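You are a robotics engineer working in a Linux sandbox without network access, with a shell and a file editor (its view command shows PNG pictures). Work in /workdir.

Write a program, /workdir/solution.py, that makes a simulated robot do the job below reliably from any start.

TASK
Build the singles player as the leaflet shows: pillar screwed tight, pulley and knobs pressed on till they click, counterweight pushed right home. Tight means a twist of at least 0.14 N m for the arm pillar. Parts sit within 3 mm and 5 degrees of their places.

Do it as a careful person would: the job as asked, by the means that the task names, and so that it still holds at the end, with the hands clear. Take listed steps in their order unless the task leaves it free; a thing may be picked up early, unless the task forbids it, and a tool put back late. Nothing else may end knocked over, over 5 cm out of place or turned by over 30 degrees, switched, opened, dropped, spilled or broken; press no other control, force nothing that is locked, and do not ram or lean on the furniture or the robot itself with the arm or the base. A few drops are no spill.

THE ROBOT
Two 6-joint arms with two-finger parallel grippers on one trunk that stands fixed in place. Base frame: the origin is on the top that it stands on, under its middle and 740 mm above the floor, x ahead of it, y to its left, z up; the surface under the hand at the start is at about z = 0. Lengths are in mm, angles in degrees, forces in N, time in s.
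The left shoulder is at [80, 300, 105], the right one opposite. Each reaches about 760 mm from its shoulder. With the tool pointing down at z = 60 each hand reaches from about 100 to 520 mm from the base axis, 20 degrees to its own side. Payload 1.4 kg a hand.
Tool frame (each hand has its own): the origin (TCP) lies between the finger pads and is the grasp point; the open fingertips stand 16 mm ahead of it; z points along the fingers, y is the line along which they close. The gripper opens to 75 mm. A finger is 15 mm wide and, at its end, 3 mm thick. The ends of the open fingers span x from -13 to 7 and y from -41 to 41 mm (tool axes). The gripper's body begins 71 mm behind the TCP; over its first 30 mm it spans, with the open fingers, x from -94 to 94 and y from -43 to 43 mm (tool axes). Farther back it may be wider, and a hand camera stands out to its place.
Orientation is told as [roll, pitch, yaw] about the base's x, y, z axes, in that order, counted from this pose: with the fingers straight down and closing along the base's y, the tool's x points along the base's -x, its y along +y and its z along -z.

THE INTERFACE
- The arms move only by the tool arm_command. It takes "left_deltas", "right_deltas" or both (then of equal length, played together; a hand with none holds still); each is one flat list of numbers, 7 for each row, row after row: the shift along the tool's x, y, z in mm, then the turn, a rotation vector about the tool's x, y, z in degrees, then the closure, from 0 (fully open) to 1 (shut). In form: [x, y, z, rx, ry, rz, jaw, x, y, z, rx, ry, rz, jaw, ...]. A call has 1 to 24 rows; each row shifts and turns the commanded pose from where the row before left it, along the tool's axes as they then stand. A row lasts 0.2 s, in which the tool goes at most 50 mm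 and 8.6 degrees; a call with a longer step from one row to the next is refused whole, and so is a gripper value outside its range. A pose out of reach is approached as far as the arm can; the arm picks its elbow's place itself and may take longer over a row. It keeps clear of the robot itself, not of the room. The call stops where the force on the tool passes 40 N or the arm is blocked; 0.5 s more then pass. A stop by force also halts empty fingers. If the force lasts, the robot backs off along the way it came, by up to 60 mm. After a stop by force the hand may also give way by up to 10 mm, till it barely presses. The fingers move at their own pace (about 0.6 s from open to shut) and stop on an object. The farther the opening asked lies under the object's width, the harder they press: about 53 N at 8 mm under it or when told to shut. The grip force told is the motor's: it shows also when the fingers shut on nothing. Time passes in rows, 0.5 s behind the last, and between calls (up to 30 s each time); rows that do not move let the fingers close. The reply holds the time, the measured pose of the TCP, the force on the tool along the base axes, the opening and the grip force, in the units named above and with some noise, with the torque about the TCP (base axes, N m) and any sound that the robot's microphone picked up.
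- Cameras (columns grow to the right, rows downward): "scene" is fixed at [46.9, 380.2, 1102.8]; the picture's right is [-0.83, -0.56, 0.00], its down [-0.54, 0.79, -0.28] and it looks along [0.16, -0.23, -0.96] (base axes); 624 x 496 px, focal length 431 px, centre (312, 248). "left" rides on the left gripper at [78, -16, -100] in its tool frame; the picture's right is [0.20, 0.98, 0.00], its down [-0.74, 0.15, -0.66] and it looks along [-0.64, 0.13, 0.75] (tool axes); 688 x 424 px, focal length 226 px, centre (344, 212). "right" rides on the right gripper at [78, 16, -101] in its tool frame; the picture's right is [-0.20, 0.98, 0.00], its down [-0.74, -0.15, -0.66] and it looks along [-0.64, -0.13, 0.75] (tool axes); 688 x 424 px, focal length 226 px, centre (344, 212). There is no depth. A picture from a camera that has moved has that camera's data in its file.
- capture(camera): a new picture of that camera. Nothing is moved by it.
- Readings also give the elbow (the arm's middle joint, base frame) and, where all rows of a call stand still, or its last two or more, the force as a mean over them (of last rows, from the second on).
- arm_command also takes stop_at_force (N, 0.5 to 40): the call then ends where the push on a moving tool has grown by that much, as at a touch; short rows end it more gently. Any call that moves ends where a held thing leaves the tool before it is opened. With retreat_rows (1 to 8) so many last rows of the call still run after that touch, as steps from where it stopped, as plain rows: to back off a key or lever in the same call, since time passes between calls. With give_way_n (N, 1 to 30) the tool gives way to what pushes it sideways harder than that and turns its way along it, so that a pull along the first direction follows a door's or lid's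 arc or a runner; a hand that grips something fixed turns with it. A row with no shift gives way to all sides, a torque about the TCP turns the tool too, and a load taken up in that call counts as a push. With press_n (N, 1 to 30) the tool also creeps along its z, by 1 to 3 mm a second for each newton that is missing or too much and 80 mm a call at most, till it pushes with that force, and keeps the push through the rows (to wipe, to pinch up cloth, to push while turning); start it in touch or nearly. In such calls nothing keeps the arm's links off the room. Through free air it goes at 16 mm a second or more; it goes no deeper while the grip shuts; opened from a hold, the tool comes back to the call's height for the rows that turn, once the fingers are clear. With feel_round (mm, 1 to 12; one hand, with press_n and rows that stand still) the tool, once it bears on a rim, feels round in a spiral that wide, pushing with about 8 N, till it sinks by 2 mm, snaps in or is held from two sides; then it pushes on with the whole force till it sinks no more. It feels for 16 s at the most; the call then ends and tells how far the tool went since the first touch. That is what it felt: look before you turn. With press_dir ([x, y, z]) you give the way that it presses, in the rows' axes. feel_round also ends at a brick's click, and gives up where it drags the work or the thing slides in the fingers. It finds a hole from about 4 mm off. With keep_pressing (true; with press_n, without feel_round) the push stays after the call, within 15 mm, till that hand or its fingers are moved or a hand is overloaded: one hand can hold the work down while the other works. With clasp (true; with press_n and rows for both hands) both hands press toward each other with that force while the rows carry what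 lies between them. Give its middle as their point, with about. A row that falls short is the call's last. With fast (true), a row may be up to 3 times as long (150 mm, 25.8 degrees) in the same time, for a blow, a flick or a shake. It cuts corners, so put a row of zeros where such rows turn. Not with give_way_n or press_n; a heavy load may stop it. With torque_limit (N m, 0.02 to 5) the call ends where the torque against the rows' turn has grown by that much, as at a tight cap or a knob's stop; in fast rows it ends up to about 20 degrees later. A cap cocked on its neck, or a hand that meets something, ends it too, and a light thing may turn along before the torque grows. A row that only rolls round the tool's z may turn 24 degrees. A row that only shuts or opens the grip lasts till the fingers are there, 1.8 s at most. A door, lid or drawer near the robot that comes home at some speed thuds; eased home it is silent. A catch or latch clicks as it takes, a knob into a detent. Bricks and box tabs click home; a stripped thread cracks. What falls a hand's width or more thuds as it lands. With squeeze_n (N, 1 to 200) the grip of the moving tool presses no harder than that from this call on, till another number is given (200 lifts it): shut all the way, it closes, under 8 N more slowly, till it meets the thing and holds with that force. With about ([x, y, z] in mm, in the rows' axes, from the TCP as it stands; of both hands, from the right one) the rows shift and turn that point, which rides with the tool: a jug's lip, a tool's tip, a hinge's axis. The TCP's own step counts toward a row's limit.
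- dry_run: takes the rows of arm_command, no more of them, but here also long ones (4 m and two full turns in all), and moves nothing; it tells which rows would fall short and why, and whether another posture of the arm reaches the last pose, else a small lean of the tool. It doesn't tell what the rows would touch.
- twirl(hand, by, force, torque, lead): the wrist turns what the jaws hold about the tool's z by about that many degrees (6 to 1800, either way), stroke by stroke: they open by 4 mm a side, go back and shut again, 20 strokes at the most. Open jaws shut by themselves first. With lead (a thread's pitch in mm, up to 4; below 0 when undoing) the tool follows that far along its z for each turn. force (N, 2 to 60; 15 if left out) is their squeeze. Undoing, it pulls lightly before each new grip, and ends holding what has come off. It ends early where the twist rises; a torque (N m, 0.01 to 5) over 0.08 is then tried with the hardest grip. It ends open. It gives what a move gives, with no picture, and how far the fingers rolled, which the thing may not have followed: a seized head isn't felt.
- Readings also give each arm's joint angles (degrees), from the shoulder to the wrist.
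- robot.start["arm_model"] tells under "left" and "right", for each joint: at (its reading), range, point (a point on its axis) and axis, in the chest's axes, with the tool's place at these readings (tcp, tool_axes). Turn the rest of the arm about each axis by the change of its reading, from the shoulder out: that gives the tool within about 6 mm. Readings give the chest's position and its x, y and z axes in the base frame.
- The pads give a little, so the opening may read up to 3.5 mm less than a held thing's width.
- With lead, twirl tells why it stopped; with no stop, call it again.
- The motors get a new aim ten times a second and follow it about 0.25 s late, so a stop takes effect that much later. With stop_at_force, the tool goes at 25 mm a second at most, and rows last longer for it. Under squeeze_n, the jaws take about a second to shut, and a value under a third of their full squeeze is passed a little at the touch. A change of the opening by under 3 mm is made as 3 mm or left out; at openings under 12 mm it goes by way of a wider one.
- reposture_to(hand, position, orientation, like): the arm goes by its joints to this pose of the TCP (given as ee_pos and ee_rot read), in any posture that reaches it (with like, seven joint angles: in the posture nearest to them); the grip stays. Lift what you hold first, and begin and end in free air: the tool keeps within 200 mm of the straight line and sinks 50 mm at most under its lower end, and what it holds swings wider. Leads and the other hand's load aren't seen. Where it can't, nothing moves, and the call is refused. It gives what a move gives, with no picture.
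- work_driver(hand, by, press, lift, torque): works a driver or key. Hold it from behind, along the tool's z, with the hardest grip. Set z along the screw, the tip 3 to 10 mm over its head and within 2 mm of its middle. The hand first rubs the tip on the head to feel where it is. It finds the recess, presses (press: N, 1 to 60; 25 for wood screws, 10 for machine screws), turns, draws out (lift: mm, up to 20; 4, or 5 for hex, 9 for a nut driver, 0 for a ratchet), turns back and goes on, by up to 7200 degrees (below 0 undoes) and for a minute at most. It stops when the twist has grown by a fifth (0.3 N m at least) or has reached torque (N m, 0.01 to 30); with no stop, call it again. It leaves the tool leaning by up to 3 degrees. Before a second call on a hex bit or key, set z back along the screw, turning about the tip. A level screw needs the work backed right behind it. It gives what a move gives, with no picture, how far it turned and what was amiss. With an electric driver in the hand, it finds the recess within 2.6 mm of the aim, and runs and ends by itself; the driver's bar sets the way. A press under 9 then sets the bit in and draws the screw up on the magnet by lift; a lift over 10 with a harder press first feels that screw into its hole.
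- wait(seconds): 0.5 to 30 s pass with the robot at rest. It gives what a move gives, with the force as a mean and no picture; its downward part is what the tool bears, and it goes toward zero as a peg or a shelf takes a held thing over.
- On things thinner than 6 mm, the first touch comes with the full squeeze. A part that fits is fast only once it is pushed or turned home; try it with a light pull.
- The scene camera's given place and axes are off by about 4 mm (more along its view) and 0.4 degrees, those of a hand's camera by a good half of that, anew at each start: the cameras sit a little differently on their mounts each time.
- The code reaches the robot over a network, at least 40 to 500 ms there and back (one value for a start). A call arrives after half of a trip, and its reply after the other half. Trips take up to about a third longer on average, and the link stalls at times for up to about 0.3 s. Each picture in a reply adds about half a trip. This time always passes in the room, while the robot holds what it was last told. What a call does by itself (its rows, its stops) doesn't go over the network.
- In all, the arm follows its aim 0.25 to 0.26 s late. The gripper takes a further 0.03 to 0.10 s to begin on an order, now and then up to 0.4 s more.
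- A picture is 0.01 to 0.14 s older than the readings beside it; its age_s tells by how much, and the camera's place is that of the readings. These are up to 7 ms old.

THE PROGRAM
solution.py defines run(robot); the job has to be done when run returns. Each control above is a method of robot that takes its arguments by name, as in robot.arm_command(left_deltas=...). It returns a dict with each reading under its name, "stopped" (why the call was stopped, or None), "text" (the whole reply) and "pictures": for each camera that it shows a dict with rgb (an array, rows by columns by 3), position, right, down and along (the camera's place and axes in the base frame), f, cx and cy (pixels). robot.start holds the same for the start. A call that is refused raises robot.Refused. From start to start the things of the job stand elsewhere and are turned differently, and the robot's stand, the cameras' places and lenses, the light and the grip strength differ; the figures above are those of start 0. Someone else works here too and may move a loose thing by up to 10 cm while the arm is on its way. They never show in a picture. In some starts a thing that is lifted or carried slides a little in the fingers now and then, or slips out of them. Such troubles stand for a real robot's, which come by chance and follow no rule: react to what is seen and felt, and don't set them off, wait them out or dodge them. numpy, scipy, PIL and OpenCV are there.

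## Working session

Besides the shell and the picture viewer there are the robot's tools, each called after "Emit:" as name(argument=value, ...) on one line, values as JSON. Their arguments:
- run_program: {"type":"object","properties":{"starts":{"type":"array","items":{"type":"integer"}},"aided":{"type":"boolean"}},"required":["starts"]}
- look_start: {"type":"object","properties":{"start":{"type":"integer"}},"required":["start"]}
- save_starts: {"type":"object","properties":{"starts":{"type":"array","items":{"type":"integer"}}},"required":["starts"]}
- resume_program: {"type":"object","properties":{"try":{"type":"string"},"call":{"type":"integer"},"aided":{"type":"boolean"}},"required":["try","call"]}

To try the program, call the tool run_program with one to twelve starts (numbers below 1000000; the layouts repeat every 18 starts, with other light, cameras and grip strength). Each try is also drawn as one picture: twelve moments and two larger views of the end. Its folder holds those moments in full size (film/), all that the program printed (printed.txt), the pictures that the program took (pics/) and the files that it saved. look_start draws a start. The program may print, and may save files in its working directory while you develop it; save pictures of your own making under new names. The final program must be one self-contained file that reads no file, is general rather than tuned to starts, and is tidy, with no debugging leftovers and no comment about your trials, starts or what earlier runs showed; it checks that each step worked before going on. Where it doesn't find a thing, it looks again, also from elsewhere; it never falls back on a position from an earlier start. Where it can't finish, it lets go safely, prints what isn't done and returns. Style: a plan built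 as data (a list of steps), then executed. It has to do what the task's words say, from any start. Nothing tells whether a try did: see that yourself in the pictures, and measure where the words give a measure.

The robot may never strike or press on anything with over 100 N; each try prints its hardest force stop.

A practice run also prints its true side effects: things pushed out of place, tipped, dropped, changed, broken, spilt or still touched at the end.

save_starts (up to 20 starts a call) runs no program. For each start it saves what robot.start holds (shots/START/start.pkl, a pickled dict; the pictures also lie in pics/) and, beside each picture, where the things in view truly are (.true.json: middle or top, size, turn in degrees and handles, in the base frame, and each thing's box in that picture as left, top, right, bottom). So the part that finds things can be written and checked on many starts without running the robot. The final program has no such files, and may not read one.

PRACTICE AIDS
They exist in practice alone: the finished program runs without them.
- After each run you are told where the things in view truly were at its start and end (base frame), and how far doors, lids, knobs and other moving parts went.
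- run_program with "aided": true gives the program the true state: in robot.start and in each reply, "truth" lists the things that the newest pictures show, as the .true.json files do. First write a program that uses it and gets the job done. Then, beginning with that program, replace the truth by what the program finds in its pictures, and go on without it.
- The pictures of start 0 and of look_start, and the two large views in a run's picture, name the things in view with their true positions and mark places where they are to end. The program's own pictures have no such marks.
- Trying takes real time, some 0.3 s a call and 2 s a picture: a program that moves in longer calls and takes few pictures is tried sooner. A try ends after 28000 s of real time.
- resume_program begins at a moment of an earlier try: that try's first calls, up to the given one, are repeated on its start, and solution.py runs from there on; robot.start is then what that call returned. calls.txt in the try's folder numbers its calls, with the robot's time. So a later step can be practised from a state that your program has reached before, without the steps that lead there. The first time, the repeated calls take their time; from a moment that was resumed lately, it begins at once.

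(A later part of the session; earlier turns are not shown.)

View /workdir/runs/002_start1/pics/000_scene.png

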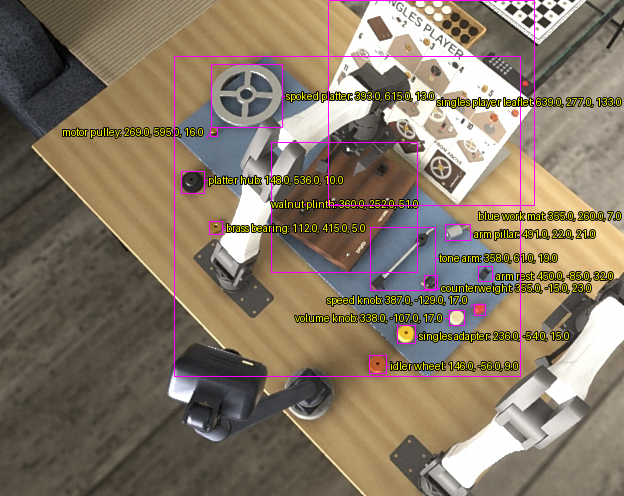

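```bash
cd /workdir; mkdir -p dev; cat > dev/survey.py <<'E'
import json,pickle,numpy as np
from PIL import Image
names=None
for s in range(18):
    d=pickle.load(open(f'shots/{s}/start.pkl','rb'))
    p=d['pictures']['scene']
    print(s,'cam',p['position'],p['along'],p['right'],p['f'],'chest',d['chest position'],d['left_ee_pos'],d['right_ee_pos'], d['pictures']['left']['f'])
allt={}
for s in range(18):
    for c in ['scene','left','right']:
        for t in json.load(open(f'shots/{s}/pics/000_{c}.true.json'))['things']:
            allt.setdefault(t['name'],{})[s]=t
for n,v in allt.items():
    print(n)
    for s,t in sorted(v.items()): print('  ',s,t['centre'],t['size'],t['yaw'],t['tilt'],t['foot_top_z'])
ims=[Image.open(f'shots/{s}/pics/000_scene.png') for s in range(18)]
for k in range(3):
    W=Image.new('RGB',(624*3,496*2))
    for i in range(6): W.paste(ims[k*6+i],((i%3)*624,(i//3)*496))
    W.save(f'dev/scenes{k}.png')
E
python3 dev/survey.py
```

```text
0 cam [  46.9  380.2 1102.8] [ 0.1587 -0.235  -0.9589] [-0.8287 -0.5597  0.    ] 430.9 chest [0.1, -0.0, 105.2] [398.1, 295.5, 118.5] [396.4, -295.7, 119.1] 225.6
1 cam [-123.9 -134.5 1439.4] [ 0.2329  0.2363 -0.9434] [ 0.7122 -0.702   0.    ] 681.4 chest [0.1, -0.2, 105.0] [396.8, 295.4, 113.0] [396.4, -295.0, 119.2] 225.6
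2 cam [-37.  438.1 899.6] [ 0.2446 -0.6158 -0.7489] [-0.9294 -0.3691  0.    ] 558.7 chest [-0.1, 0.1, 105.0] [396.5, 295.7, 112.5] [188.9, -629.8, 116.2] 225.6
3 cam [-102.   186.8 1452.5] [ 0.2048 -0.0475 -0.9776] [-0.2259 -0.9741  0.    ] 681.4 chest [0.1, -0.0, 105.1] [397.4, 295.2, 112.1] [396.9, -295.9, 119.4] 225.6
4 cam [ -88.7  571.6 1383.9] [ 0.2178 -0.3189 -0.9224] [-0.8258 -0.5639  0.    ] 605.2 chest [-0.1, 0.0, 105.1] [397.6, 294.9, 116.8] [394.8, -295.1, 123.5] 225.6
5 cam [-335.4 1008.2  577.2] [ 0.5076 -0.7853 -0.3545] [-0.8398 -0.5428  0.    ] 681.4 chest [0.0, 0.1, 105.0] [396.6, 294.9, 113.2] [397.6, -294.7, 119.2] 225.6
6 cam [-79.3 546.1 884.8] [ 0.2988 -0.5061 -0.8091] [-0.8611 -0.5084  0.    ] 603.1 chest [-0.0, -0.0, 105.1] [396.8, 295.3, 113.5] [399.1, -295.5, 119.1] 225.6
7 cam [-288.2  496.9  900.4] [ 0.4985 -0.4331 -0.7509] [-0.6558 -0.7549  0.    ] 645.2 chest [0.0, -0.1, 104.9] [397.6, 295.0, 114.4] [395.3, -296.2, 121.1] 225.6
8 cam [-353.6  796.2  806.8] [ 0.5252 -0.6764 -0.5164] [-0.7899 -0.6133  0.    ] 681.4 chest [0.0, -0.0, 105.0] [396.8, 295.4, 113.1] [188.6, -629.0, 116.4] 225.6
9 cam [-337.8  705.4  663.1] [ 0.5684 -0.6226 -0.5379] [-0.7385 -0.6743  0.    ] 561.6 chest [-0.1, 0.1, 104.8] [398.2, 294.6, 112.6] [397.0, -295.5, 119.4] 225.6
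10 cam [-139.4 -284.4  934.8] [ 0.3944  0.3417 -0.8531] [ 0.6548 -0.7558  0.    ] 597.1 chest [0.3, 0.0, 105.1] [396.1, 295.5, 113.6] [397.8, -295.8, 119.4] 225.6
11 cam [-124.9  616.7  701.8] [ 0.4578 -0.7029 -0.5444] [-0.8379 -0.5458  0.    ] 676.9 chest [-0.1, -0.1, 105.0] [398.0, 295.3, 114.9] [161.1, -542.1, 125.4] 225.6
12 cam [-107.7  392.3 1397.4] [ 0.2764 -0.1575 -0.948 ] [-0.4952 -0.8688  0.    ] 658.5 chest [0.1, 0.1, 104.9] [396.6, 295.3, 112.7] [398.6, -295.3, 118.7] 225.6
13 cam [  35.5  -22.6 1143.1] [ 0.1155  0.2277 -0.9669] [ 0.8919 -0.4523  0.    ] 522.4 chest [0.0, -0.1, 105.1] [396.7, 296.0, 112.5] [396.6, -295.8, 118.8] 225.6
14 cam [-168.9 -498.7  820.4] [ 0.3365  0.6701 -0.6616] [ 0.8936 -0.4488  0.    ] 558.2 chest [-0.1, 0.0, 105.0] [393.0, 297.0, 109.1] [398.2, -295.3, 126.7] 225.6
15 cam [  28.9  195.8 1144.4] [ 0.1535 -0.0146 -0.988 ] [-0.0944 -0.9955  0.    ] 505.0 chest [0.1, 0.1, 105.1] [398.2, 295.6, 113.4] [398.1, -295.3, 119.2] 225.6
16 cam [-509.9 -483.7 1130.8] [ 0.5     0.5269 -0.6873] [ 0.7254 -0.6884  0.    ] 681.4 chest [0.0, 0.1, 105.0] [396.9, 294.8, 112.8] [397.0, -295.4, 119.2] 225.6
17 cam [-486.4 1220.9 1289.1] [ 0.3681 -0.6531 -0.6618] [-0.8711 -0.491   0.    ] 681.4 chest [0.1, 0.2, 105.2] [394.9, 295.4, 118.0] [395.3, -295.9, 121.2] 225.6
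walnut plinth
   0 [340.0, 160.0, 51.0] [270.0, 216.0, 86.0] -90.0 0 [8.0, 94.0]
   1 [360.0, 252.0, 51.0] [270.0, 216.0, 86.0] 10.0 0 [8.0, 94.0]
   2 [290.0, -190.0, 51.0] [270.0, 216.0, 86.0] -90.0 0 [8.0, 94.0]
   3 [277.0, 135.0, 51.0] [270.0, 216.0, 86.0] 167.0 0 [8.0, 94.0]
   4 [369.0, 141.0, 51.0] [270.0, 216.0, 86.0] -84.0 0 [8.0, 94.0]
   5 [314.0, -37.0, 51.0] [270.0, 216.0, 86.0] -78.0 0 [8.0, 94.0]
   6 [358.0, 32.0, 51.0] [270.0, 216.0, 86.0] 2.0 0 [8.0, 94.0]
   7 [340.0, -40.0, 51.0] [270.0, 216.0, 86.0] -90.0 0 [8.0, 94.0]
   8 [308.0, -224.0, 51.0] [270.0, 216.0, 86.0] 84.0 0 [8.0, 94.0]
   9 [340.0, 60.0, 51.0] [270.0, 216.0, 86.0] -90.0 0 [8.0, 94.0]
   10 [306.0, 195.0, 51.0] [270.0, 216.0, 86.0] -164.0 0 [8.0, 94.0]
   11 [344.0, -262.0, 51.0] [270.0, 216.0, 86.0] 169.0 0 [8.0, 94.0]
   12 [340.0, 160.0, 51.0] [270.0, 216.0, 86.0] -90.0 0 [8.0, 94.0]
   13 [357.0, 252.0, 51.0] [270.0, 216.0, 86.0] -11.0 0 [8.0, 94.0]
   14 [372.0, 258.0, 51.0] [270.0, 216.0, 86.0] -169.0 0 [8.0, 94.0]
   15 [370.0, 135.0, 51.0] [270.0, 216.0, 86.0] 0.0 0 [8.0, 94.0]
   16 [340.0, 260.0, 51.0] [270.0, 216.0, 86.0] -90.0 0 [8.0, 94.0]
   17 [290.0, 110.0, 51.0] [270.0, 216.0, 86.0] -90.0 0 [8.0, 94.0]
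brass bearing
   0 [196.0, 175.0, 11.0] [28.0, 27.0, 10.0] 63.0 30 [-2.0, 25.0]
   1 [112.0, 415.0, 5.0] [28.0, 27.0, 10.0] -161.0 0 [0.0, 10.0]
   2 [64.0, 72.0, 5.0] [28.0, 27.0, 10.0] -5.0 0 [0.0, 10.0]
   3 [141.0, 356.0, 10.0] [28.0, 27.0, 10.0] -169.0 22 [-1.0, 20.0]
   4 [99.0, 168.0, 5.0] [28.0, 27.0, 10.0] 172.0 0 [0.0, 10.0]
   5 [258.0, 185.0, 13.0] [28.0, 27.0, 10.0] -105.0 0 [8.0, 18.0]
   6 [139.0, 102.0, 5.0] [28.0, 27.0, 10.0] -173.0 0 [0.0, 10.0]
   7 [136.0, 135.0, 5.0] [28.0, 27.0, 10.0] -17.0 0 [0.0, 10.0]
   8 [98.0, 98.0, 5.0] [28.0, 27.0, 10.0] 152.0 0 [0.0, 10.0]
   9 [217.0, 247.0, 13.0] [28.0, 27.0, 10.0] -176.0 0 [8.0, 18.0]
   10 [217.0, 371.0, 13.0] [28.0, 27.0, 10.0] 16.0 0 [8.0, 18.0]
   11 [68.0, -163.0, 5.0] [28.0, 27.0, 10.0] 46.0 0 [0.0, 10.0]
   12 [212.0, 358.0, 13.0] [28.0, 27.0, 10.0] 37.0 0 [8.0, 18.0]
   13 [205.0, 551.0, 13.0] [28.0, 27.0, 10.0] -81.0 0 [8.0, 18.0]
   14 [192.0, 426.0, 10.0] [28.0, 27.0, 10.0] -20.0 24 [-2.0, 22.0]
   15 [207.0, 278.0, 13.0] [28.0, 27.0, 10.0] -3.0 0 [8.0, 18.0]
   16 [127.0, 432.0, 5.0] [28.0, 27.0, 10.0] -51.0 0 [0.0, 10.0]
   17 [88.0, 48.0, 5.0] [28.0, 27.0, 10.0] 43.0 0 [0.0, 10.0]
platter hub
   0 [140.0, 534.0, 10.0] [52.0, 52.0, 20.0] -26.0 0 [0.0, 20.0]
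   1 [148.0, 536.0, 10.0] [52.0, 52.0, 20.0] 19.0 0 [0.0, 20.0]
   2 [40.0, -159.0, 10.0] [52.0, 52.0, 20.0] 174.0 0 [0.0, 20.0]
   3 [216.0, 367.0, 18.0] [52.0, 52.0, 20.0] -124.0 0 [8.0, 28.0]
   4 [148.0, 386.0, 10.0] [52.0, 52.0, 20.0] 161.0 0 [0.0, 20.0]
   5 [90.0, 64.0, 10.0] [52.0, 52.0, 20.0] -160.0 0 [0.0, 20.0]
   6 [135.0, 222.0, 10.0] [52.0, 52.0, 20.0] -28.0 0 [0.0, 20.0]
   7 [255.0, 320.0, 18.0] [52.0, 52.0, 20.0] -99.0 0 [8.0, 28.0]
   8 [68.0, -115.0, 10.0] [52.0, 52.0, 20.0] -80.0 0 [0.0, 20.0]
   9 [255.0, 328.0, 18.0] [52.0, 52.0, 20.0] -90.0 0 [8.0, 28.0]
   10 [92.0, 477.0, 10.0] [52.0, 52.0, 20.0] -178.0 0 [0.0, 20.0]
   11 [260.0, 70.0, 18.0] [52.0, 52.0, 20.0] -91.0 0 [8.0, 28.0]
   12 [214.0, 434.0, 18.0] [52.0, 52.0, 20.0] 106.0 0 [8.0, 28.0]
   13 [139.0, 441.0, 10.0] [52.0, 52.0, 20.0] 37.0 0 [0.0, 20.0]
   15 [251.0, 387.0, 18.0] [52.0, 52.0, 20.0] -176.0 0 [8.0, 28.0]
   16 [181.0, 326.0, 15.0] [52.0, 52.0, 20.0] 108.0 11 [-1.0, 31.0]
   17 [169.0, 387.0, 18.0] [52.0, 52.0, 20.0] -38.0 0 [8.0, 28.0]
idler wheel
   0 [207.0, -134.0, 17.0] [34.0, 32.0, 17.0] 159.0 0 [8.0, 25.0]
   1 [146.0, -56.0, 9.0] [34.0, 32.0, 17.0] -134.0 0 [0.0, 17.0]
   2 [182.0, -450.0, 17.0] [34.0, 32.0, 17.0] -2.0 0 [8.0, 25.0]
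   3 [220.0, -204.0, 17.0] [34.0, 32.0, 17.0] 6.0 0 [8.0, 25.0]
   4 [189.0, -157.0, 13.0] [34.0, 32.0, 17.0] -165.0 18 [-1.0, 28.0]
   5 [252.0, -335.0, 17.0] [34.0, 32.0, 17.0] -138.0 0 [8.0, 25.0]
   6 [167.0, 30.0, 9.0] [34.0, 32.0, 17.0] -127.0 0 [0.0, 17.0]
   7 [193.0, -49.0, 14.0] [34.0, 32.0, 17.0] 100.0 23 [-1.0, 30.0]
   8 [250.0, -585.0, 17.0] [34.0, 32.0, 17.0] -90.0 0 [8.0, 25.0]
   9 [111.0, -39.0, 9.0] [34.0, 32.0, 17.0] -125.0 0 [0.0, 17.0]
   10 [185.0, -129.0, 13.0] [34.0, 32.0, 17.0] -118.0 16 [-2.0, 27.0]
   11 [92.0, -507.0, 9.0] [34.0, 32.0, 17.0] 12.0 0 [0.0, 17.0]
   12 [136.0, -60.0, 9.0] [34.0, 32.0, 17.0] 37.0 0 [0.0, 17.0]
   13 [206.0, -48.0, 17.0] [34.0, 32.0, 17.0] -10.0 0 [8.0, 25.0]
   14 [216.0, -102.0, 17.0] [34.0, 32.0, 17.0] 156.0 0 [8.0, 25.0]
   15 [228.0, -154.0, 17.0] [34.0, 32.0, 17.0] 100.0 0 [8.0, 25.0]
   16 [121.0, 108.0, 9.0] [34.0, 32.0, 17.0] 153.0 0 [0.0, 17.0]
   17 [59.0, -99.0, 9.0] [34.0, 32.0, 17.0] 146.0 0 [0.0, 17.0]
spoked platter
   0 [418.0, 526.0, 13.0] [172.0, 172.0, 10.0] 24.0 0 [8.0, 18.0]
   1 [393.0, 615.0, 13.0] [172.0, 172.0, 10.0] 178.0 0 [8.0, 18.0]
   2 [340.0, 103.0, 13.0] [172.0, 172.0, 10.0] -54.0 0 [8.0, 18.0]
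   3 [401.0, 446.0, 13.0] [172.0, 172.0, 10.0] -70.0 0 [8.0, 18.0]
   4 [439.0, 520.0, 13.0] [172.0, 172.0, 10.0] 73.0 0 [8.0, 18.0]
   5 [396.0, 292.0, 13.0] [172.0, 172.0, 10.0] 88.0 0 [8.0, 18.0]
   6 [387.0, 353.0, 13.0] [172.0, 172.0, 10.0] 4.0 0 [8.0, 18.0]
   7 [424.0, 305.0, 13.0] [172.0, 172.0, 10.0] -132.0 0 [8.0, 18.0]
   8 [437.0, 101.0, 13.0] [172.0, 172.0, 10.0] -170.0 0 [8.0, 18.0]
   9 [471.0, 402.0, 13.0] [172.0, 172.0, 10.0] 73.0 0 [8.0, 18.0]
   10 [467.0, 504.0, 13.0] [172.0, 172.0, 10.0] -105.0 0 [8.0, 18.0]
   11 [424.0, 109.0, 13.0] [172.0, 172.0, 10.0] 100.0 0 [8.0, 18.0]
   12 [423.0, 462.0, 13.0] [172.0, 172.0, 10.0] 87.0 0 [8.0, 18.0]
   13 [368.0, 565.0, 13.0] [172.0, 172.0, 10.0] 89.0 0 [8.0, 18.0]
   14 [409.0, 607.0, 13.0] [172.0, 172.0, 10.0] 64.0 0 [8.0, 18.0]
   15 [468.0, 530.0, 13.0] [172.0, 172.0, 10.0] 149.0 0 [8.0, 18.0]
   16 [415.0, 609.0, 13.0] [172.0, 172.0, 10.0] 52.0 0 [8.0, 18.0]
   17 [337.0, 413.0, 13.0] [172.0, 172.0, 10.0] 159.0 0 [8.0, 18.0]
singles adapter
   0 [146.0, 47.0, 7.0] [37.0, 35.0, 14.0] -59.0 0 [0.0, 14.0]
   1 [236.0, -54.0, 15.0] [37.0, 35.0, 14.0] 39.0 0 [8.0, 22.0]
   2 [-28.0, -349.0, 7.0] [37.0, 35.0, 14.0] 111.0 0 [0.0, 14.0]
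   3 [162.0, -80.0, 15.0] [37.0, 35.0, 14.0] 154.0 0 [8.0, 22.0]
   4 [125.0, 28.0, 7.0] [37.0, 35.0, 14.0] 151.0 0 [0.0, 14.0]
   5 [216.0, -268.0, 15.0] [37.0, 35.0, 14.0] -84.0 0 [8.0, 22.0]
   6 [197.0, -277.0, 14.0] [37.0, 35.0, 14.0] 40.0 26 [-3.0, 32.0]
   7 [185.0, -142.0, 11.0] [37.0, 35.0, 14.0] 154.0 15 [-1.0, 24.0]
   8 [211.0, -520.0, 15.0] [37.0, 35.0, 14.0] 134.0 0 [8.0, 22.0]
   9 [185.0, 57.0, 11.0] [37.0, 35.0, 14.0] 42.0 15 [-2.0, 25.0]
   10 [245.0, -43.0, 15.0] [37.0, 35.0, 14.0] 63.0 0 [8.0, 22.0]
   11 [246.0, -558.0, 15.0] [37.0, 35.0, 14.0] 66.0 0 [8.0, 22.0]
   12 [121.0, 206.0, 7.0] [37.0, 35.0, 14.0] -19.0 0 [0.0, 14.0]
   13 [152.0, 73.0, 7.0] [37.0, 35.0, 14.0] -145.0 0 [0.0, 14.0]
   14 [151.0, -14.0, 7.0] [37.0, 35.0, 14.0] -118.0 0 [0.0, 14.0]
   15 [111.0, 138.0, 7.0] [37.0, 35.0, 14.0] -62.0 0 [0.0, 14.0]
   16 [208.0, 30.0, 15.0] [37.0, 35.0, 14.0] -113.0 0 [8.0, 22.0]
   17 [102.0, -25.0, 7.0] [37.0, 35.0, 14.0] 95.0 0 [0.0, 14.0]
arm rest
   0 [450.0, -185.0, 32.0] [16.0, 12.0, 48.0] -90.0 0 [8.0, 57.0]
   1 [450.0, -85.0, 32.0] [16.0, 12.0, 48.0] -90.0 0 [8.0, 57.0]
   2 [400.0, -535.0, 32.0] [16.0, 12.0, 48.0] -90.0 0 [8.0, 57.0]
   3 [400.0, -235.0, 32.0] [16.0, 12.0, 48.0] -90.0 0 [8.0, 57.0]
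   4 [450.0, -185.0, 32.0] [16.0, 12.0, 48.0] -90.0 0 [8.0, 57.0]
   5 [450.0, -385.0, 32.0] [16.0, 12.0, 48.0] -90.0 0 [8.0, 57.0]
   6 [450.0, -335.0, 32.0] [16.0, 12.0, 48.0] -90.0 0 [8.0, 57.0]
   7 [450.0, -385.0, 32.0] [16.0, 12.0, 48.0] -90.0 0 [8.0, 57.0]
   8 [450.0, -585.0, 32.0] [16.0, 12.0, 48.0] -90.0 0 [8.0, 57.0]
   9 [450.0, -285.0, 32.0] [16.0, 12.0, 48.0] -90.0 0 [8.0, 57.0]
   10 [450.0, -185.0, 32.0] [16.0, 12.0, 48.0] -90.0 0 [8.0, 57.0]
   11 [452.0, -570.0, 32.0] [16.0, 12.0, 48.0] -90.0 0 [8.0, 57.0]
   12 [450.0, -185.0, 32.0] [16.0, 12.0, 48.0] -90.0 0 [8.0, 57.0]
   13 [451.0, -89.0, 32.0] [16.0, 12.0, 48.0] -90.0 0 [8.0, 57.0]
   14 [450.0, -85.0, 32.0] [16.0, 12.0, 48.0] -90.0 0 [8.0, 57.0]
   15 [455.0, -163.0, 32.0] [16.0, 12.0, 48.0] -90.0 0 [8.0, 57.0]
   16 [450.0, -85.0, 32.0] [16.0, 12.0, 48.0] -90.0 0 [8.0, 57.0]
   17 [400.0, -235.0, 32.0] [16.0, 12.0, 48.0] -90.0 0 [8.0, 57.0]
tone arm
   0 [358.0, -39.0, 19.0] [33.0, 198.0, 22.0] -90.0 0 [8.0, 30.0]
   1 [358.0, 61.0, 19.0] [33.0, 198.0, 22.0] -90.0 0 [8.0, 30.0]
   2 [308.0, -389.0, 19.0] [33.0, 198.0, 22.0] -90.0 0 [8.0, 30.0]
   3 [308.0, -89.0, 19.0] [33.0, 198.0, 22.0] -90.0 0 [8.0, 30.0]
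   4 [358.0, -39.0, 19.0] [33.0, 198.0, 22.0] -90.0 0 [8.0, 30.0]
   5 [358.0, -240.0, 19.0] [33.0, 198.0, 22.0] -90.0 0 [8.0, 30.0]
   6 [358.0, -189.0, 19.0] [33.0, 198.0, 22.0] -90.0 0 [8.0, 30.0]
   7 [358.0, -239.0, 19.0] [33.0, 198.0, 22.0] -90.0 0 [8.0, 30.0]
   8 [474.0, -290.0, 19.0] [33.0, 198.0, 22.0] -174.0 0 [8.0, 30.0]
   9 [404.0, -150.0, 19.0] [33.0, 198.0, 22.0] 93.0 0 [8.0, 30.0]
   10 [418.0, -30.0, 19.0] [33.0, 198.0, 22.0] -91.0 0 [8.0, 30.0]
   11 [361.0, -424.0, 19.0] [33.0, 198.0, 22.0] -90.0 0 [8.0, 30.0]
   12 [491.0, 103.0, 19.0] [33.0, 198.0, 22.0] 179.0 0 [8.0, 30.0]
   13 [359.0, 56.0, 19.0] [33.0, 198.0, 22.0] -90.0 0 [8.0, 30.0]
   14 [358.0, 61.0, 19.0] [33.0, 198.0, 22.0] -90.0 0 [8.0, 30.0]
   15 [313.0, -20.0, 19.0] [33.0, 198.0, 22.0] -96.0 0 [8.0, 30.0]
   16 [358.0, 61.0, 19.0] [33.0, 198.0, 22.0] -90.0 0 [8.0, 30.0]
   17 [308.0, -89.0, 19.0] [33.0, 198.0, 22.0] -90.0 0 [8.0, 30.0]
counterweight
   0 [355.0, -115.0, 23.0] [24.0, 24.0, 18.0] -90.0 90 [11.0, 35.0]
   1 [355.0, -15.0, 23.0] [24.0, 24.0, 18.0] -90.0 90 [11.0, 35.0]
   2 [305.0, -465.0, 23.0] [24.0, 24.0, 18.0] -90.0 90 [11.0, 35.0]
   3 [305.0, -165.0, 23.0] [24.0, 24.0, 18.0] -90.0 90 [11.0, 35.0]
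   4 [355.0, -115.0, 23.0] [24.0, 24.0, 18.0] -90.0 90 [11.0, 35.0]
   5 [355.0, -315.0, 23.0] [24.0, 24.0, 18.0] -90.0 90 [11.0, 35.0]
   6 [355.0, -265.0, 23.0] [24.0, 24.0, 18.0] -90.0 90 [11.0, 35.0]
   7 [355.0, -315.0, 23.0] [24.0, 24.0, 18.0] -90.0 90 [11.0, 35.0]
   8 [355.0, -515.0, 23.0] [24.0, 24.0, 18.0] -90.0 90 [11.0, 35.0]
   9 [355.0, -215.0, 23.0] [24.0, 24.0, 18.0] -90.0 90 [11.0, 35.0]
   10 [355.0, -115.0, 23.0] [24.0, 24.0, 18.0] -90.0 90 [11.0, 35.0]
   11 [358.0, -499.0, 23.0] [24.0, 24.0, 18.0] -90.0 90 [11.0, 35.0]
   12 [355.0, -115.0, 23.0] [24.0, 24.0, 18.0] -90.0 90 [11.0, 35.0]
   13 [356.0, -19.0, 23.0] [24.0, 24.0, 18.0] -90.0 90 [11.0, 35.0]
   14 [355.0, -15.0, 23.0] [24.0, 24.0, 18.0] -90.0 90 [11.0, 35.0]
   15 [360.0, -93.0, 23.0] [24.0, 24.0, 18.0] -90.0 90 [11.0, 35.0]
   16 [355.0, -15.0, 23.0] [24.0, 24.0, 18.0] -90.0 90 [11.0, 35.0]
   17 [305.0, -165.0, 23.0] [24.0, 24.0, 18.0] -90.0 90 [11.0, 35.0]
motor pulley
   0 [190.0, 457.0, 8.0] [16.0, 16.0, 16.0] -87.0 0 [0.0, 16.0]
   1 [269.0, 595.0, 16.0] [16.0, 16.0, 16.0] -109.0 0 [8.0, 24.0]
   2 [157.0, 124.0, 16.0] [16.0, 16.0, 16.0] -91.0 0 [8.0, 24.0]
   3 [138.0, 464.0, 8.0] [16.0, 16.0, 16.0] 88.0 90 [-3.0, 19.0]
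   4 [271.0, 532.0, 16.0] [16.0, 16.0, 16.0] -161.0 0 [8.0, 24.0]
   5 [242.0, 232.0, 16.0] [16.0, 16.0, 16.0] -60.0 0 [8.0, 24.0]
   6 [225.0, 279.0, 16.0] [16.0, 16.0, 16.0] -112.0 0 [8.0, 24.0]
   7 [32.0, 132.0, 8.0] [16.0, 16.0, 16.0] 15.0 0 [0.0, 16.0]
   8 [211.0, 89.0, 16.0] [16.0, 16.0, 16.0] 117.0 0 [8.0, 24.0]
   9 [188.0, 414.0, 8.0] [16.0, 16.0, 16.0] -9.0 0 [0.0, 16.0]
   11 [210.0, 79.0, 16.0] [16.0, 16.0, 16.0] 103.0 0 [8.0, 24.0]
   12 [267.0, 529.0, 16.0] [16.0, 16.0, 16.0] -126.0 0 [8.0, 24.0]
   13 [54.0, 543.0, 8.0] [16.0, 16.0, 16.0] 23.0 0 [0.0, 16.0]
   14 [64.0, 516.0, 8.0] [16.0, 16.0, 16.0] -17.0 0 [0.0, 16.0]
   15 [104.0, 459.0, 8.0] [16.0, 16.0, 16.0] -18.0 0 [0.0, 16.0]
   16 [76.0, 494.0, 8.0] [16.0, 16.0, 16.0] -102.0 0 [0.0, 16.0]
   17 [190.0, 451.0, 16.0] [16.0, 16.0, 16.0] -37.0 0 [8.0, 24.0]
arm pillar
   0 [492.0, -108.0, 21.0] [26.0, 26.0, 54.0] 32.0 90 [8.0, 34.0]
   1 [491.0, 22.0, 21.0] [26.0, 26.0, 54.0] 170.0 90 [8.0, 34.0]
   2 [451.0, -459.0, 21.0] [26.0, 26.0, 54.0] -139.0 90 [8.0, 34.0]
   3 [447.0, -153.0, 21.0] [26.0, 26.0, 54.0] 72.0 90 [8.0, 34.0]
   4 [489.0, -135.0, 21.0] [26.0, 26.0, 54.0] 57.0 90 [8.0, 34.0]
   5 [466.0, -346.0, 21.0] [26.0, 26.0, 54.0] 165.0 90 [8.0, 34.0]
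   6 [443.0, -240.0, 21.0] [26.0, 26.0, 54.0] 109.0 90 [8.0, 34.0]
   7 [496.0, -266.0, 21.0] [26.0, 26.0, 54.0] -162.0 90 [8.0, 34.0]
   8 [483.0, -540.0, 21.0] [26.0, 26.0, 54.0] 70.0 90 [8.0, 34.0]
   9 [470.0, -240.0, 21.0] [26.0, 26.0, 54.0] 102.0 90 [8.0, 34.0]
   10 [426.0, -127.0, 21.0] [26.0, 26.0, 54.0] 60.0 90 [8.0, 34.0]
   11 [420.0, -485.0, 21.0] [26.0, 26.0, 54.0] -73.0 90 [8.0, 34.0]
   12 [429.0, -66.0, 21.0] [26.0, 26.0, 54.0] -131.0 90 [8.0, 34.0]
   13 [479.0, -46.0, 21.0] [26.0, 26.0, 54.0] 91.0 90 [8.0, 34.0]
   14 [419.0, 3.0, 21.0] [26.0, 26.0, 54.0] -43.0 90 [8.0, 34.0]
   15 [469.0, -120.0, 21.0] [26.0, 26.0, 54.0] 120.0 90 [8.0, 34.0]
   16 [482.0, -6.0, 21.0] [26.0, 26.0, 54.0] -19.0 90 [8.0, 34.0]
   17 [407.0, -144.0, 21.0] [26.0, 26.0, 54.0] 63.0 90 [8.0, 34.0]
speed knob
   0 [337.0, -229.0, 17.0] [20.0, 20.0, 18.0] -25.0 0 [8.0, 26.0]
   1 [387.0, -129.0, 17.0] [20.0, 20.0, 18.0] -100.0 0 [8.0, 26.0]
   2 [359.0, -527.0, 17.0] [20.0, 20.0, 18.0] -34.0 0 [8.0, 26.0]
   3 [424.0, -271.0, 17.0] [20.0, 20.0, 18.0] -89.0 0 [8.0, 26.0]
   4 [373.0, -235.0, 17.0] [20.0, 20.0, 18.0] 126.0 0 [8.0, 26.0]
   5 [368.0, -429.0, 17.0] [20.0, 20.0, 18.0] 135.0 0 [8.0, 26.0]
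   6 [331.0, -379.0, 17.0] [20.0, 20.0, 18.0] -132.0 0 [8.0, 26.0]
   7 [354.0, -381.0, 17.0] [20.0, 20.0, 18.0] -90.0 0 [8.0, 26.0]
   8 [332.0, -561.0, 17.0] [20.0, 20.0, 18.0] 176.0 0 [8.0, 26.0]
   9 [429.0, -339.0, 17.0] [20.0, 20.0, 18.0] 0.0 0 [8.0, 26.0]
   10 [331.0, -230.0, 17.0] [20.0, 20.0, 18.0] 41.0 0 [8.0, 26.0]
   11 [395.0, -623.0, 17.0] [20.0, 20.0, 18.0] 48.0 0 [8.0, 26.0]
   12 [392.0, -223.0, 17.0] [20.0, 20.0, 18.0] 83.0 0 [8.0, 26.0]
   13 [416.0, -89.0, 17.0] [20.0, 20.0, 18.0] 135.0 0 [8.0, 26.0]
   14 [387.0, -100.0, 17.0] [20.0, 20.0, 18.0] 12.0 0 [8.0, 26.0]
   15 [386.0, -134.0, 17.0] [20.0, 20.0, 18.0] -135.0 0 [8.0, 26.0]
   16 [400.0, -126.0, 17.0] [20.0, 20.0, 18.0] -78.0 0 [8.0, 26.0]
   17 [351.0, -210.0, 17.0] [20.0, 20.0, 18.0] -90.0 0 [8.0, 26.0]
volume knob
   0 [287.0, -237.0, 17.0] [28.0, 28.0, 18.0] 62.0 0 [8.0, 26.0]
   1 [338.0, -107.0, 17.0] [28.0, 28.0, 18.0] 48.0 0 [8.0, 26.0]
   2 [269.0, -518.0, 17.0] [28.0, 28.0, 18.0] 19.0 0 [8.0, 26.0]
   3 [286.0, -288.0, 17.0] [28.0, 28.0, 18.0] 103.0 0 [8.0, 26.0]
   4 [323.0, -162.0, 17.0] [28.0, 28.0, 18.0] -177.0 0 [8.0, 26.0]
   5 [315.0, -385.0, 17.0] [28.0, 28.0, 18.0] -90.0 0 [8.0, 26.0]
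   6 [315.0, -335.0, 17.0] [28.0, 28.0, 18.0] -90.0 0 [8.0, 26.0]
   7 [315.0, -385.0, 17.0] [28.0, 28.0, 18.0] -90.0 0 [8.0, 26.0]
   8 [248.0, -634.0, 17.0] [28.0, 28.0, 18.0] -179.0 0 [8.0, 26.0]
   9 [294.0, -285.0, 17.0] [28.0, 28.0, 18.0] -94.0 0 [8.0, 26.0]
   10 [315.0, -185.0, 17.0] [28.0, 28.0, 18.0] -90.0 0 [8.0, 26.0]
   11 [317.0, -569.0, 17.0] [28.0, 28.0, 18.0] -90.0 0 [8.0, 26.0]
   12 [329.0, -240.0, 17.0] [28.0, 28.0, 18.0] 126.0 0 [8.0, 26.0]
   13 [316.0, -89.0, 17.0] [28.0, 28.0, 18.0] -90.0 0 [8.0, 26.0]
   14 [310.0, -116.0, 17.0] [28.0, 28.0, 18.0] 82.0 0 [8.0, 26.0]
   15 [340.0, -217.0, 17.0] [28.0, 28.0, 18.0] 124.0 0 [8.0, 26.0]
   16 [337.0, -115.0, 17.0] [28.0, 28.0, 18.0] -59.0 0 [8.0, 26.0]
   17 [283.0, -270.0, 17.0] [28.0, 28.0, 18.0] -136.0 0 [8.0, 26.0]
blue work mat
   0 [355.0, 160.0, 7.0] [820.0, 310.0, 14.0] -90.0 0 [0.0, 14.0]
   1 [355.0, 260.0, 7.0] [820.0, 310.0, 14.0] -90.0 0 [0.0, 14.0]
   3 [305.0, 110.0, 7.0] [820.0, 310.0, 14.0] -90.0 0 [0.0, 14.0]
   4 [355.0, 160.0, 7.0] [820.0, 310.0, 14.0] -90.0 0 [0.0, 14.0]
   5 [355.0, -40.0, 7.0] [820.0, 310.0, 14.0] -90.0 0 [0.0, 14.0]
   6 [355.0, 10.0, 7.0] [820.0, 310.0, 14.0] -90.0 0 [0.0, 14.0]
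   7 [355.0, -40.0, 7.0] [820.0, 310.0, 14.0] -90.0 0 [0.0, 14.0]
   8 [355.0, -240.0, 7.0] [820.0, 310.0, 14.0] -90.0 0 [0.0, 14.0]
   9 [355.0, 60.0, 7.0] [820.0, 310.0, 14.0] -90.0 0 [0.0, 14.0]
   10 [355.0, 160.0, 7.0] [820.0, 310.0, 14.0] -90.0 0 [0.0, 14.0]
   11 [360.0, -224.0, 7.0] [820.0, 310.0, 14.0] -90.0 0 [0.0, 14.0]
   12 [355.0, 160.0, 7.0] [820.0, 310.0, 14.0] -90.0 0 [0.0, 14.0]
   13 [355.0, 256.0, 7.0] [820.0, 310.0, 14.0] -90.0 0 [0.0, 14.0]
   14 [355.0, 260.0, 7.0] [820.0, 310.0, 14.0] -90.0 0 [0.0, 14.0]
   15 [361.0, 182.0, 7.0] [820.0, 310.0, 14.0] -90.0 0 [0.0, 14.0]
   16 [355.0, 260.0, 7.0] [820.0, 310.0, 14.0] -90.0 0 [0.0, 14.0]
   17 [305.0, 110.0, 7.0] [820.0, 310.0, 14.0] -90.0 0 [0.0, 14.0]
singles player leaflet
   0 [644.0, 170.0, 133.0] [420.0, 193.0, 265.0] -90.0 0 [0.0, 265.0]
   1 [639.0, 277.0, 133.0] [420.0, 193.0, 265.0] -90.0 0 [0.0, 265.0]
   3 [582.0, 97.0, 133.0] [420.0, 193.0, 265.0] -89.0 0 [0.0, 265.0]
   4 [637.0, 169.0, 133.0] [420.0, 193.0, 265.0] -91.0 0 [0.0, 265.0]
   5 [637.0, 0.0, 133.0] [420.0, 193.0, 265.0] -89.0 0 [0.0, 265.0]
   6 [629.0, -11.0, 133.0] [420.0, 193.0, 265.0] -91.0 0 [0.0, 265.0]
   7 [626.0, -91.0, 133.0] [420.0, 193.0, 265.0] -90.0 0 [0.0, 265.0]
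   9 [626.0, 56.0, 133.0] [420.0, 193.0, 265.0] -90.0 0 [0.0, 265.0]
   10 [644.0, 153.0, 133.0] [420.0, 193.0, 265.0] -90.0 0 [0.0, 265.0]
   12 [636.0, 189.0, 133.0] [420.0, 193.0, 265.0] -92.0 0 [0.0, 265.0]
   13 [636.0, 270.0, 133.0] [420.0, 193.0, 265.0] -88.0 0 [0.0, 265.0]
   14 [635.0, 260.0, 133.0] [420.0, 193.0, 265.0] -90.0 0 [0.0, 265.0]
   15 [643.0, 50.0, 133.0] [420.0, 193.0, 265.0] -91.0 0 [0.0, 265.0]
   16 [632.0, 252.0, 133.0] [420.0, 193.0, 265.0] -92.0 0 [0.0, 265.0]
   17 [583.0, 135.0, 133.0] [420.0, 193.0, 265.0] -92.0 0 [0.0, 265.0]
```

View /workdir/dev/scenes0.png

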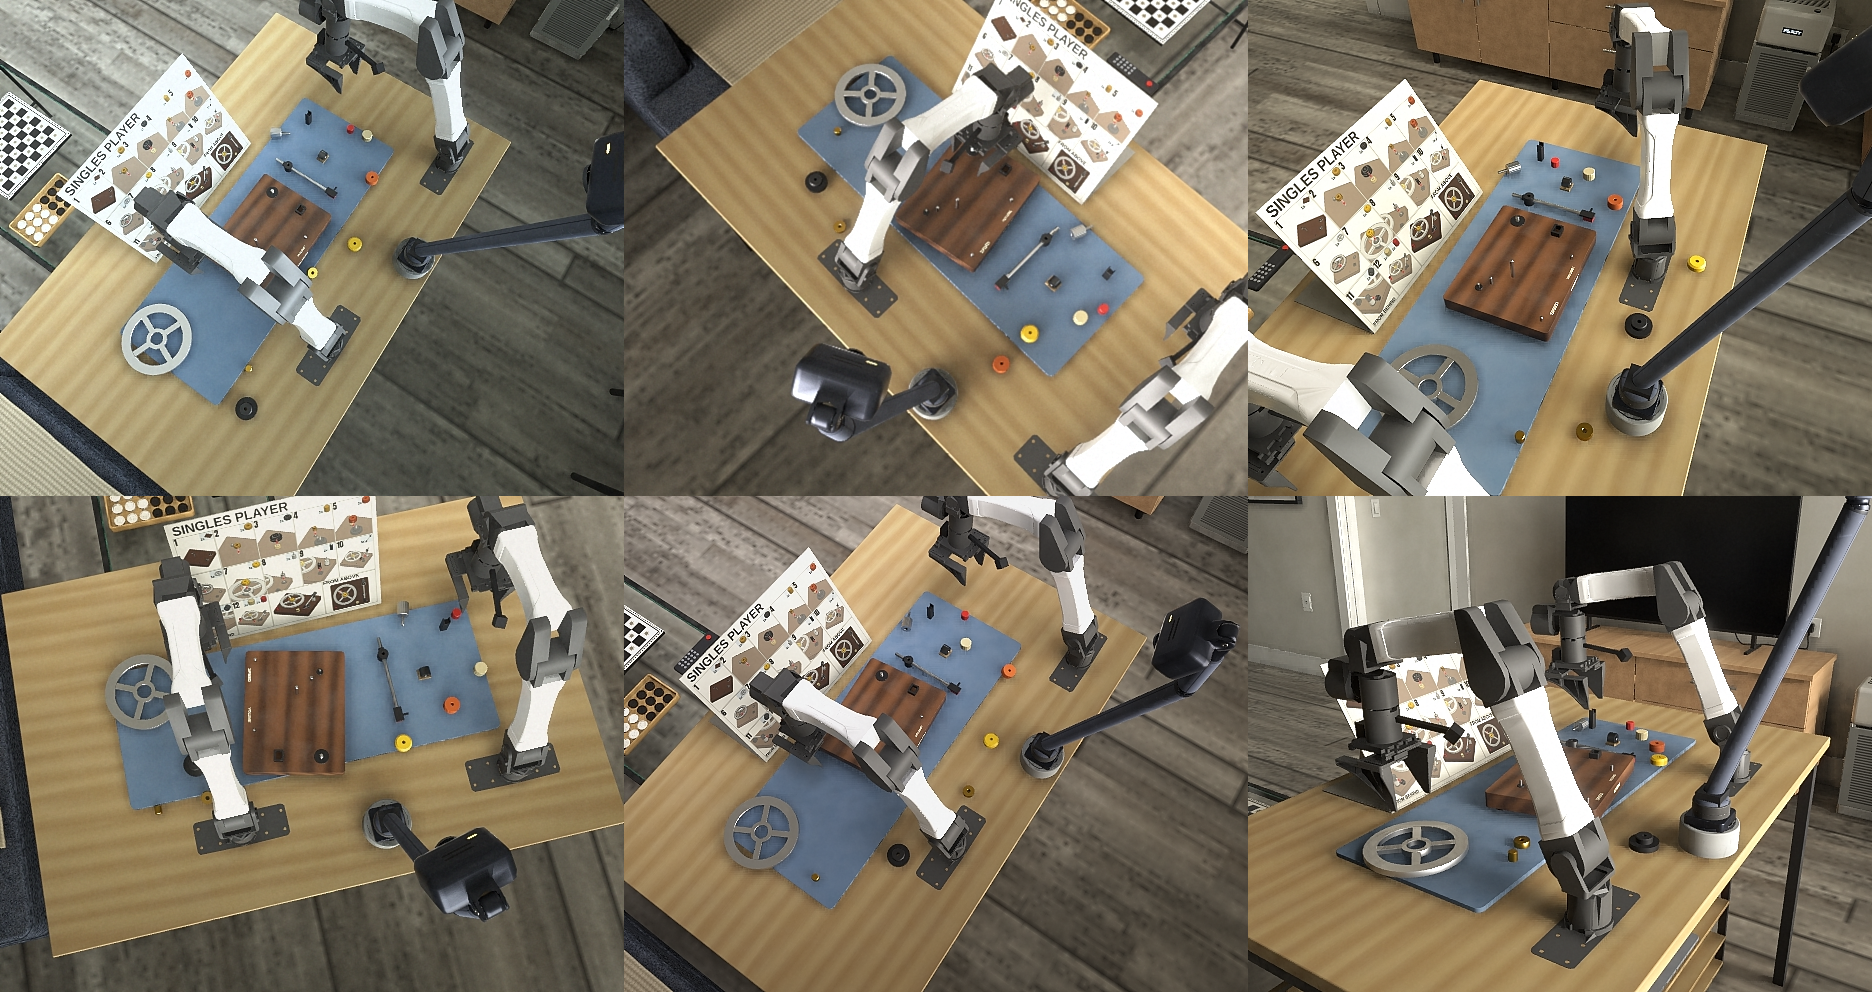

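```bash
cd /workdir; cat > dev/lib0.py <<'E'
import numpy as np, json, pickle
from scipy.spatial.transform import Rotation as Rot
from PIL import Image
R0=np.diag([-1.,1,-1])
def rpy2R(r): return Rot.from_euler('xyz',r,degrees=True).as_matrix()@R0
def R2rpy(R): return Rot.from_matrix(R@R0.T).as_euler('xyz',degrees=True)
def rows_between(p0,Ra,p1,Rb,jaw,step=45,ang=8):
    rv=Rot.from_matrix(Ra.T@Rb).as_rotvec(degrees=True)
    n=int(max(1,np.ceil(np.linalg.norm(p1-p0)/step),np.ceil(np.linalg.norm(rv)/ang)))
    rows=[];R=Ra.copy()
    for i in range(n):
        rows.append(list(R.T@((p1-p0)/n))+list(rv/n)+[jaw])
        R=R@Rot.from_rotvec(rv/n,degrees=True).as_matrix()
    return rows
class Bot:
    def __init__(s,robot):
        s.r=robot;s.last=robot.start;s.jaw={'left':0,'right':0};s.n=0
    def pose(s,h): return np.array(s.last[h+'_ee_pos'],float),rpy2R(s.last[h+'_ee_rot'])
    def cmd(s,h,rows,**k):
        s.last=s.r.arm_command(**{h+'_deltas':[float(v) for r in rows for v in r]},**k);return s.last
    def go(s,h,p,rpy,jaw=None,**k):
        if jaw is not None: s.jaw[h]=jaw
        p0,Ra=s.pose(h)
        Rb=rpy if np.ndim(rpy)==2 else rpy2R(rpy)
        rows=rows_between(p0,Ra,np.array(p,float),Rb,s.jaw[h])
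        for i in range(0,len(rows),24): s.cmd(h,rows[i:i+24],**k)
        l=s.last
        print('go',h,np.round(p,1),np.round(R2rpy(Rb),1),'->',l[h+'_ee_pos'],l[h+'_ee_rot'],l[h+'_force'],l[h+'_joint angles'],l['stopped'],list(l['pictures']))
    def snap(s,c):
        return s.r.capture(camera=c)
E
cat dev/lib0.py > solution.py; cat >> solution.py <<'E'
def run(robot):
    b=Bot(robot)
    print(robot.start.get('truth'))
    b.go('left',[380,290,230],[0,0,0])
    print(b.last['text'])
    for y in (290,170,50):
        for x,z,pt in((470,270,-50),(450,170,-50)):
            b.go('left',[x,y,z],[0,pt,0])
            r=b.snap('left')
    print(r['text'])
    print(r.keys())
    b.go('left',[380,290,230],[0,0,0])
    b.snap('scene')
E
```

```text
(no output)
```

Emit:
run_program(starts=[0], aided=true)

```text
start 0: the program ran to its end; ended at 14 s after 15 calls; force stops 0; side effects: none; picture: runs/003_start0/film.png
truly, at the start (base frame, mm): walnut plinth middle [340.0, 160.0, 51.0], turned -90.0 degrees; brass bearing middle [196.0, 175.0, 11.0], turned 63.0 degrees; platter hub middle [140.0, 534.0, 10.0], turned -26.0 degrees; idler wheel middle [207.0, -134.0, 17.0], turned 159.0 degrees; spoked platter middle [418.0, 526.0, 13.0], turned 24.0 degrees; singles adapter middle [146.0, 47.0, 7.0], turned -59.0 degrees; arm rest middle [450.0, -185.0, 32.0], turned -90.0 degrees; tone arm middle [358.0, -39.0, 19.0], turned -90.0 degrees; counterweight middle [355.0, -115.0, 23.0], turned -90.0 degrees; motor pulley middle [190.0, 457.0, 8.0], turned -87.0 degrees; arm pillar middle [492.0, -108.0, 21.0], turned 32.0 degrees; speed knob middle [337.0, -229.0, 17.0], turned -25.0 degrees; volume knob middle [287.0, -237.0, 17.0],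 turned 62.0 degrees; blue work mat middle [355.0, 160.0, 7.0], turned -90.0 degrees; singles player leaflet middle [644.0, 170.0, 133.0], turned -90.0 degrees
truly, at the end (base frame, mm): walnut plinth middle [340.0, 160.0, 51.0], turned -90.0 degrees; platter hub middle [140.0, 534.0, 10.0], turned -26.0 degrees; idler wheel middle [207.0, -134.0, 17.0], turned 159.0 degrees; spoked platter middle [418.0, 526.0, 13.0], turned 24.0 degrees; singles adapter middle [146.0, 47.0, 7.0], turned -59.0 degrees; arm rest middle [450.0, -185.0, 32.0], turned -90.0 degrees; tone arm middle [358.0, -39.0, 19.0], turned -90.0 degrees; counterweight middle [355.0, -115.0, 23.0], turned -90.0 degrees; motor pulley middle [190.0, 457.0, 8.0], turned -87.0 degrees; arm pillar middle [492.0, -108.0, 21.0], turned 32.0 degrees; speed knob middle [337.0, -229.0, 17.0], turned -25.0 degrees; volume knob middle [287.0, -237.0, 17.0], turned 62.0 degrees; blue work mat middle [355.0, 160.0, 7.0], turned -90.0 degrees; singles player leaflet middle [644.0, 170.0, 133.0], turned -90.0 degrees
tre': [287.0, -237.0, 17.0], 'size': [28.0, 28.0, 18.0], 'yaw': 62.0, 'tilt': 0, 'foot_top_z': [8.0, 26.0]}, {'name': 'blue work mat', 'centre': [355.0, 160.0, 7.0], 'size': [820.0, 310.0, 14.0], 'yaw': -90.0, 'tilt': 0, 'foot_top_z': [0.0, 14.0]}, {'name': 'singles player leaflet', 'centre': [644.0, 170.0, 133.0], 'size': [420.0, 193.0, 265.0], 'yaw': -90.0, 'tilt': 0, 'foot_top_z': [0.0, 265.0]}]
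go left [380 290 230] [0. 0. 0.] -> [391.4, 294.0, 148.0] [-0.3, 1.3, 0.1] [-0.5, 0.0, -3.3] [0.7, 25.2, 0.0, 68.7, 87.4, 89.7, 0.8] None []
t: 1.0
left_ee_pos: [391.4, 294.0, 148.0]
left_ee_rot: [-0.3, 1.3, 0.1]
left_force: [-0.5, 0.0, -3.3]
left_torque: [-0.02, -0.09, -0.02]
left_width: 74.9
left_grasp_force: 0.0
left_joint angles: [0.7, 25.2, 0.0, 68.7, 87.4, 89.7, 0.8]
left_elbow: [192.0, 297.9, 344.0]
left hand out of reach, approached as far as the arm can: row 2 (row 2: joint 4 at its end (1 is at the shoulder); short by 38.0 mm and 0.0 degrees)
right_ee_pos: [396.4, -295.4, 119.1]
right_ee_rot: [0.3, 2.0, 0.0]
right_force: [1.1, -0.3, 0.1]
right_torque: [0.0, 0.02, -0.02]
right_width: 74.9
right_grasp_force: 0.1
right_joint angles: [0.6, 26.3, 0.0, 73.8, 81.9, 89.7, 0.6]
right_elbow: [197.0, -298.9, 341.9]
left joints allow a turn about the tool's z of: [120.0, -120.0]
chest position: [0.1, -0.0, 105.2]
chest axes: [[1.0, 0.0, 0.0], [0.0, 1.0, 0.0], [0.0, 0.0, 1.0]]
go left [470 290 270] [  0. -50.   0.] -> [468.5, 290.2, 277.1] [0.2, -50.4, -0.3] [5.1, 0.8, 4.6] [1.8, -0.4, 0.0, 82.1, 47.9, 91.3, 0.9] None []
go left [450 290 170] [  0. -50.   0.] -> [453.0, 290.7, 170.5] [-0.3, -50.4, 0.3] [3.8, 1.2, 3.5] [1.8, -7.8, 0.0, 113.6, 23.8, 91.3, 1.3] None []
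go left [470 170 270] [  0. -50.   0.] -> [466.2, 170.9, 270.2] [0.3, -50.6, -0.5] [-4.9, 3.4, -6.6] [22.9, 4.7, 0.0, 78.0, 49.1, 107.5, 14.7] None []
go left [450 170 170] [  0. -50.   0.] -> [453.8, 168.3, 169.5] [0.4, -48.9, -0.2] [5.4, -2.0, 3.1] [24.0, 0.0, 0.0, 105.1, 28.6, 108.1, 16.2] None []
go left [470  50 270] [  0. -50.   0.] -> [466.3, 52.3, 273.6] [-0.6, -50.6, 0.6] [-6.1, 6.4, -8.9] [38.9, 21.9, 0.0, 54.3, 60.2, 118.9, 27.4] None []
go left [450  50 170] [  0. -50.   0.] -> [452.4, 48.3, 165.5] [0.7, -49.8, -0.7] [4.2, -3.6, 3.0] [40.7, 14.4, 0.0, 89.1, 34.6, 120.0, 28.6] None []
taken
dict_keys(['stopped', 'text', 'taken', 'truth', 'pictures'])
go left [380 290 230] [0. 0. 0.] -> [392.6, 232.4, 214.5] [-0.2, -13.0, 0.6] [0.6, -1.3, 0.1] [11.2, 17.1, 0.0, 63.0, 87.1, 92.4, 11.5] None []
```

```bash
cd /workdir; ls -R runs/003_start0 | head -60; cat runs/003_start0/calls.txt | cut -c1-200; python3 -c "
from PIL import Image
import glob
fs=sorted(glob.glob('runs/003_start0/pics/*left.png'))[-6:]
W=Image.new('RGB',(688*2,424*3))
for i,f in enumerate(fs): W.paste(Image.open(f).rotate(180),((i%2)*688,(i//2)*424))
W.save('dev/v.png')"
```

```text
runs/003_start0:
calls.txt
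film
film.png
pics
printed.txt
solution.py

runs/003_start0/film:
00_0s.png
01_0s.png
02_6s.png
03_6s.png
04_6s.png
05_12s.png
06_12s.png
07_14s.png
08_14s.png
09_14s.png
10_14s.png
11_14s.png

runs/003_start0/pics:
000_left.json
000_left.png
000_right.json
000_right.png
000_scene.json
000_scene.png
003_left.json
003_left.png
005_left.json
005_left.png
008_left.json
008_left.png
010_left.json
010_left.png
012_left.json
012_left.png
014_left.json
014_left.png
017_scene.json
017_scene.png
1 1.0 s arm_command
2 3.1 s arm_command
3 3.3 s capture
4 4.7 s arm_command
5 4.9 s capture
6 6.4 s arm_command
7 6.6 s capture
8 8.0 s arm_command
9 8.2 s capture
10 9.8 s arm_command
11 10.0 s capture
12 11.4 s arm_command
13 11.6 s capture
14 13.6 s arm_command
15 13.7 s capture
```

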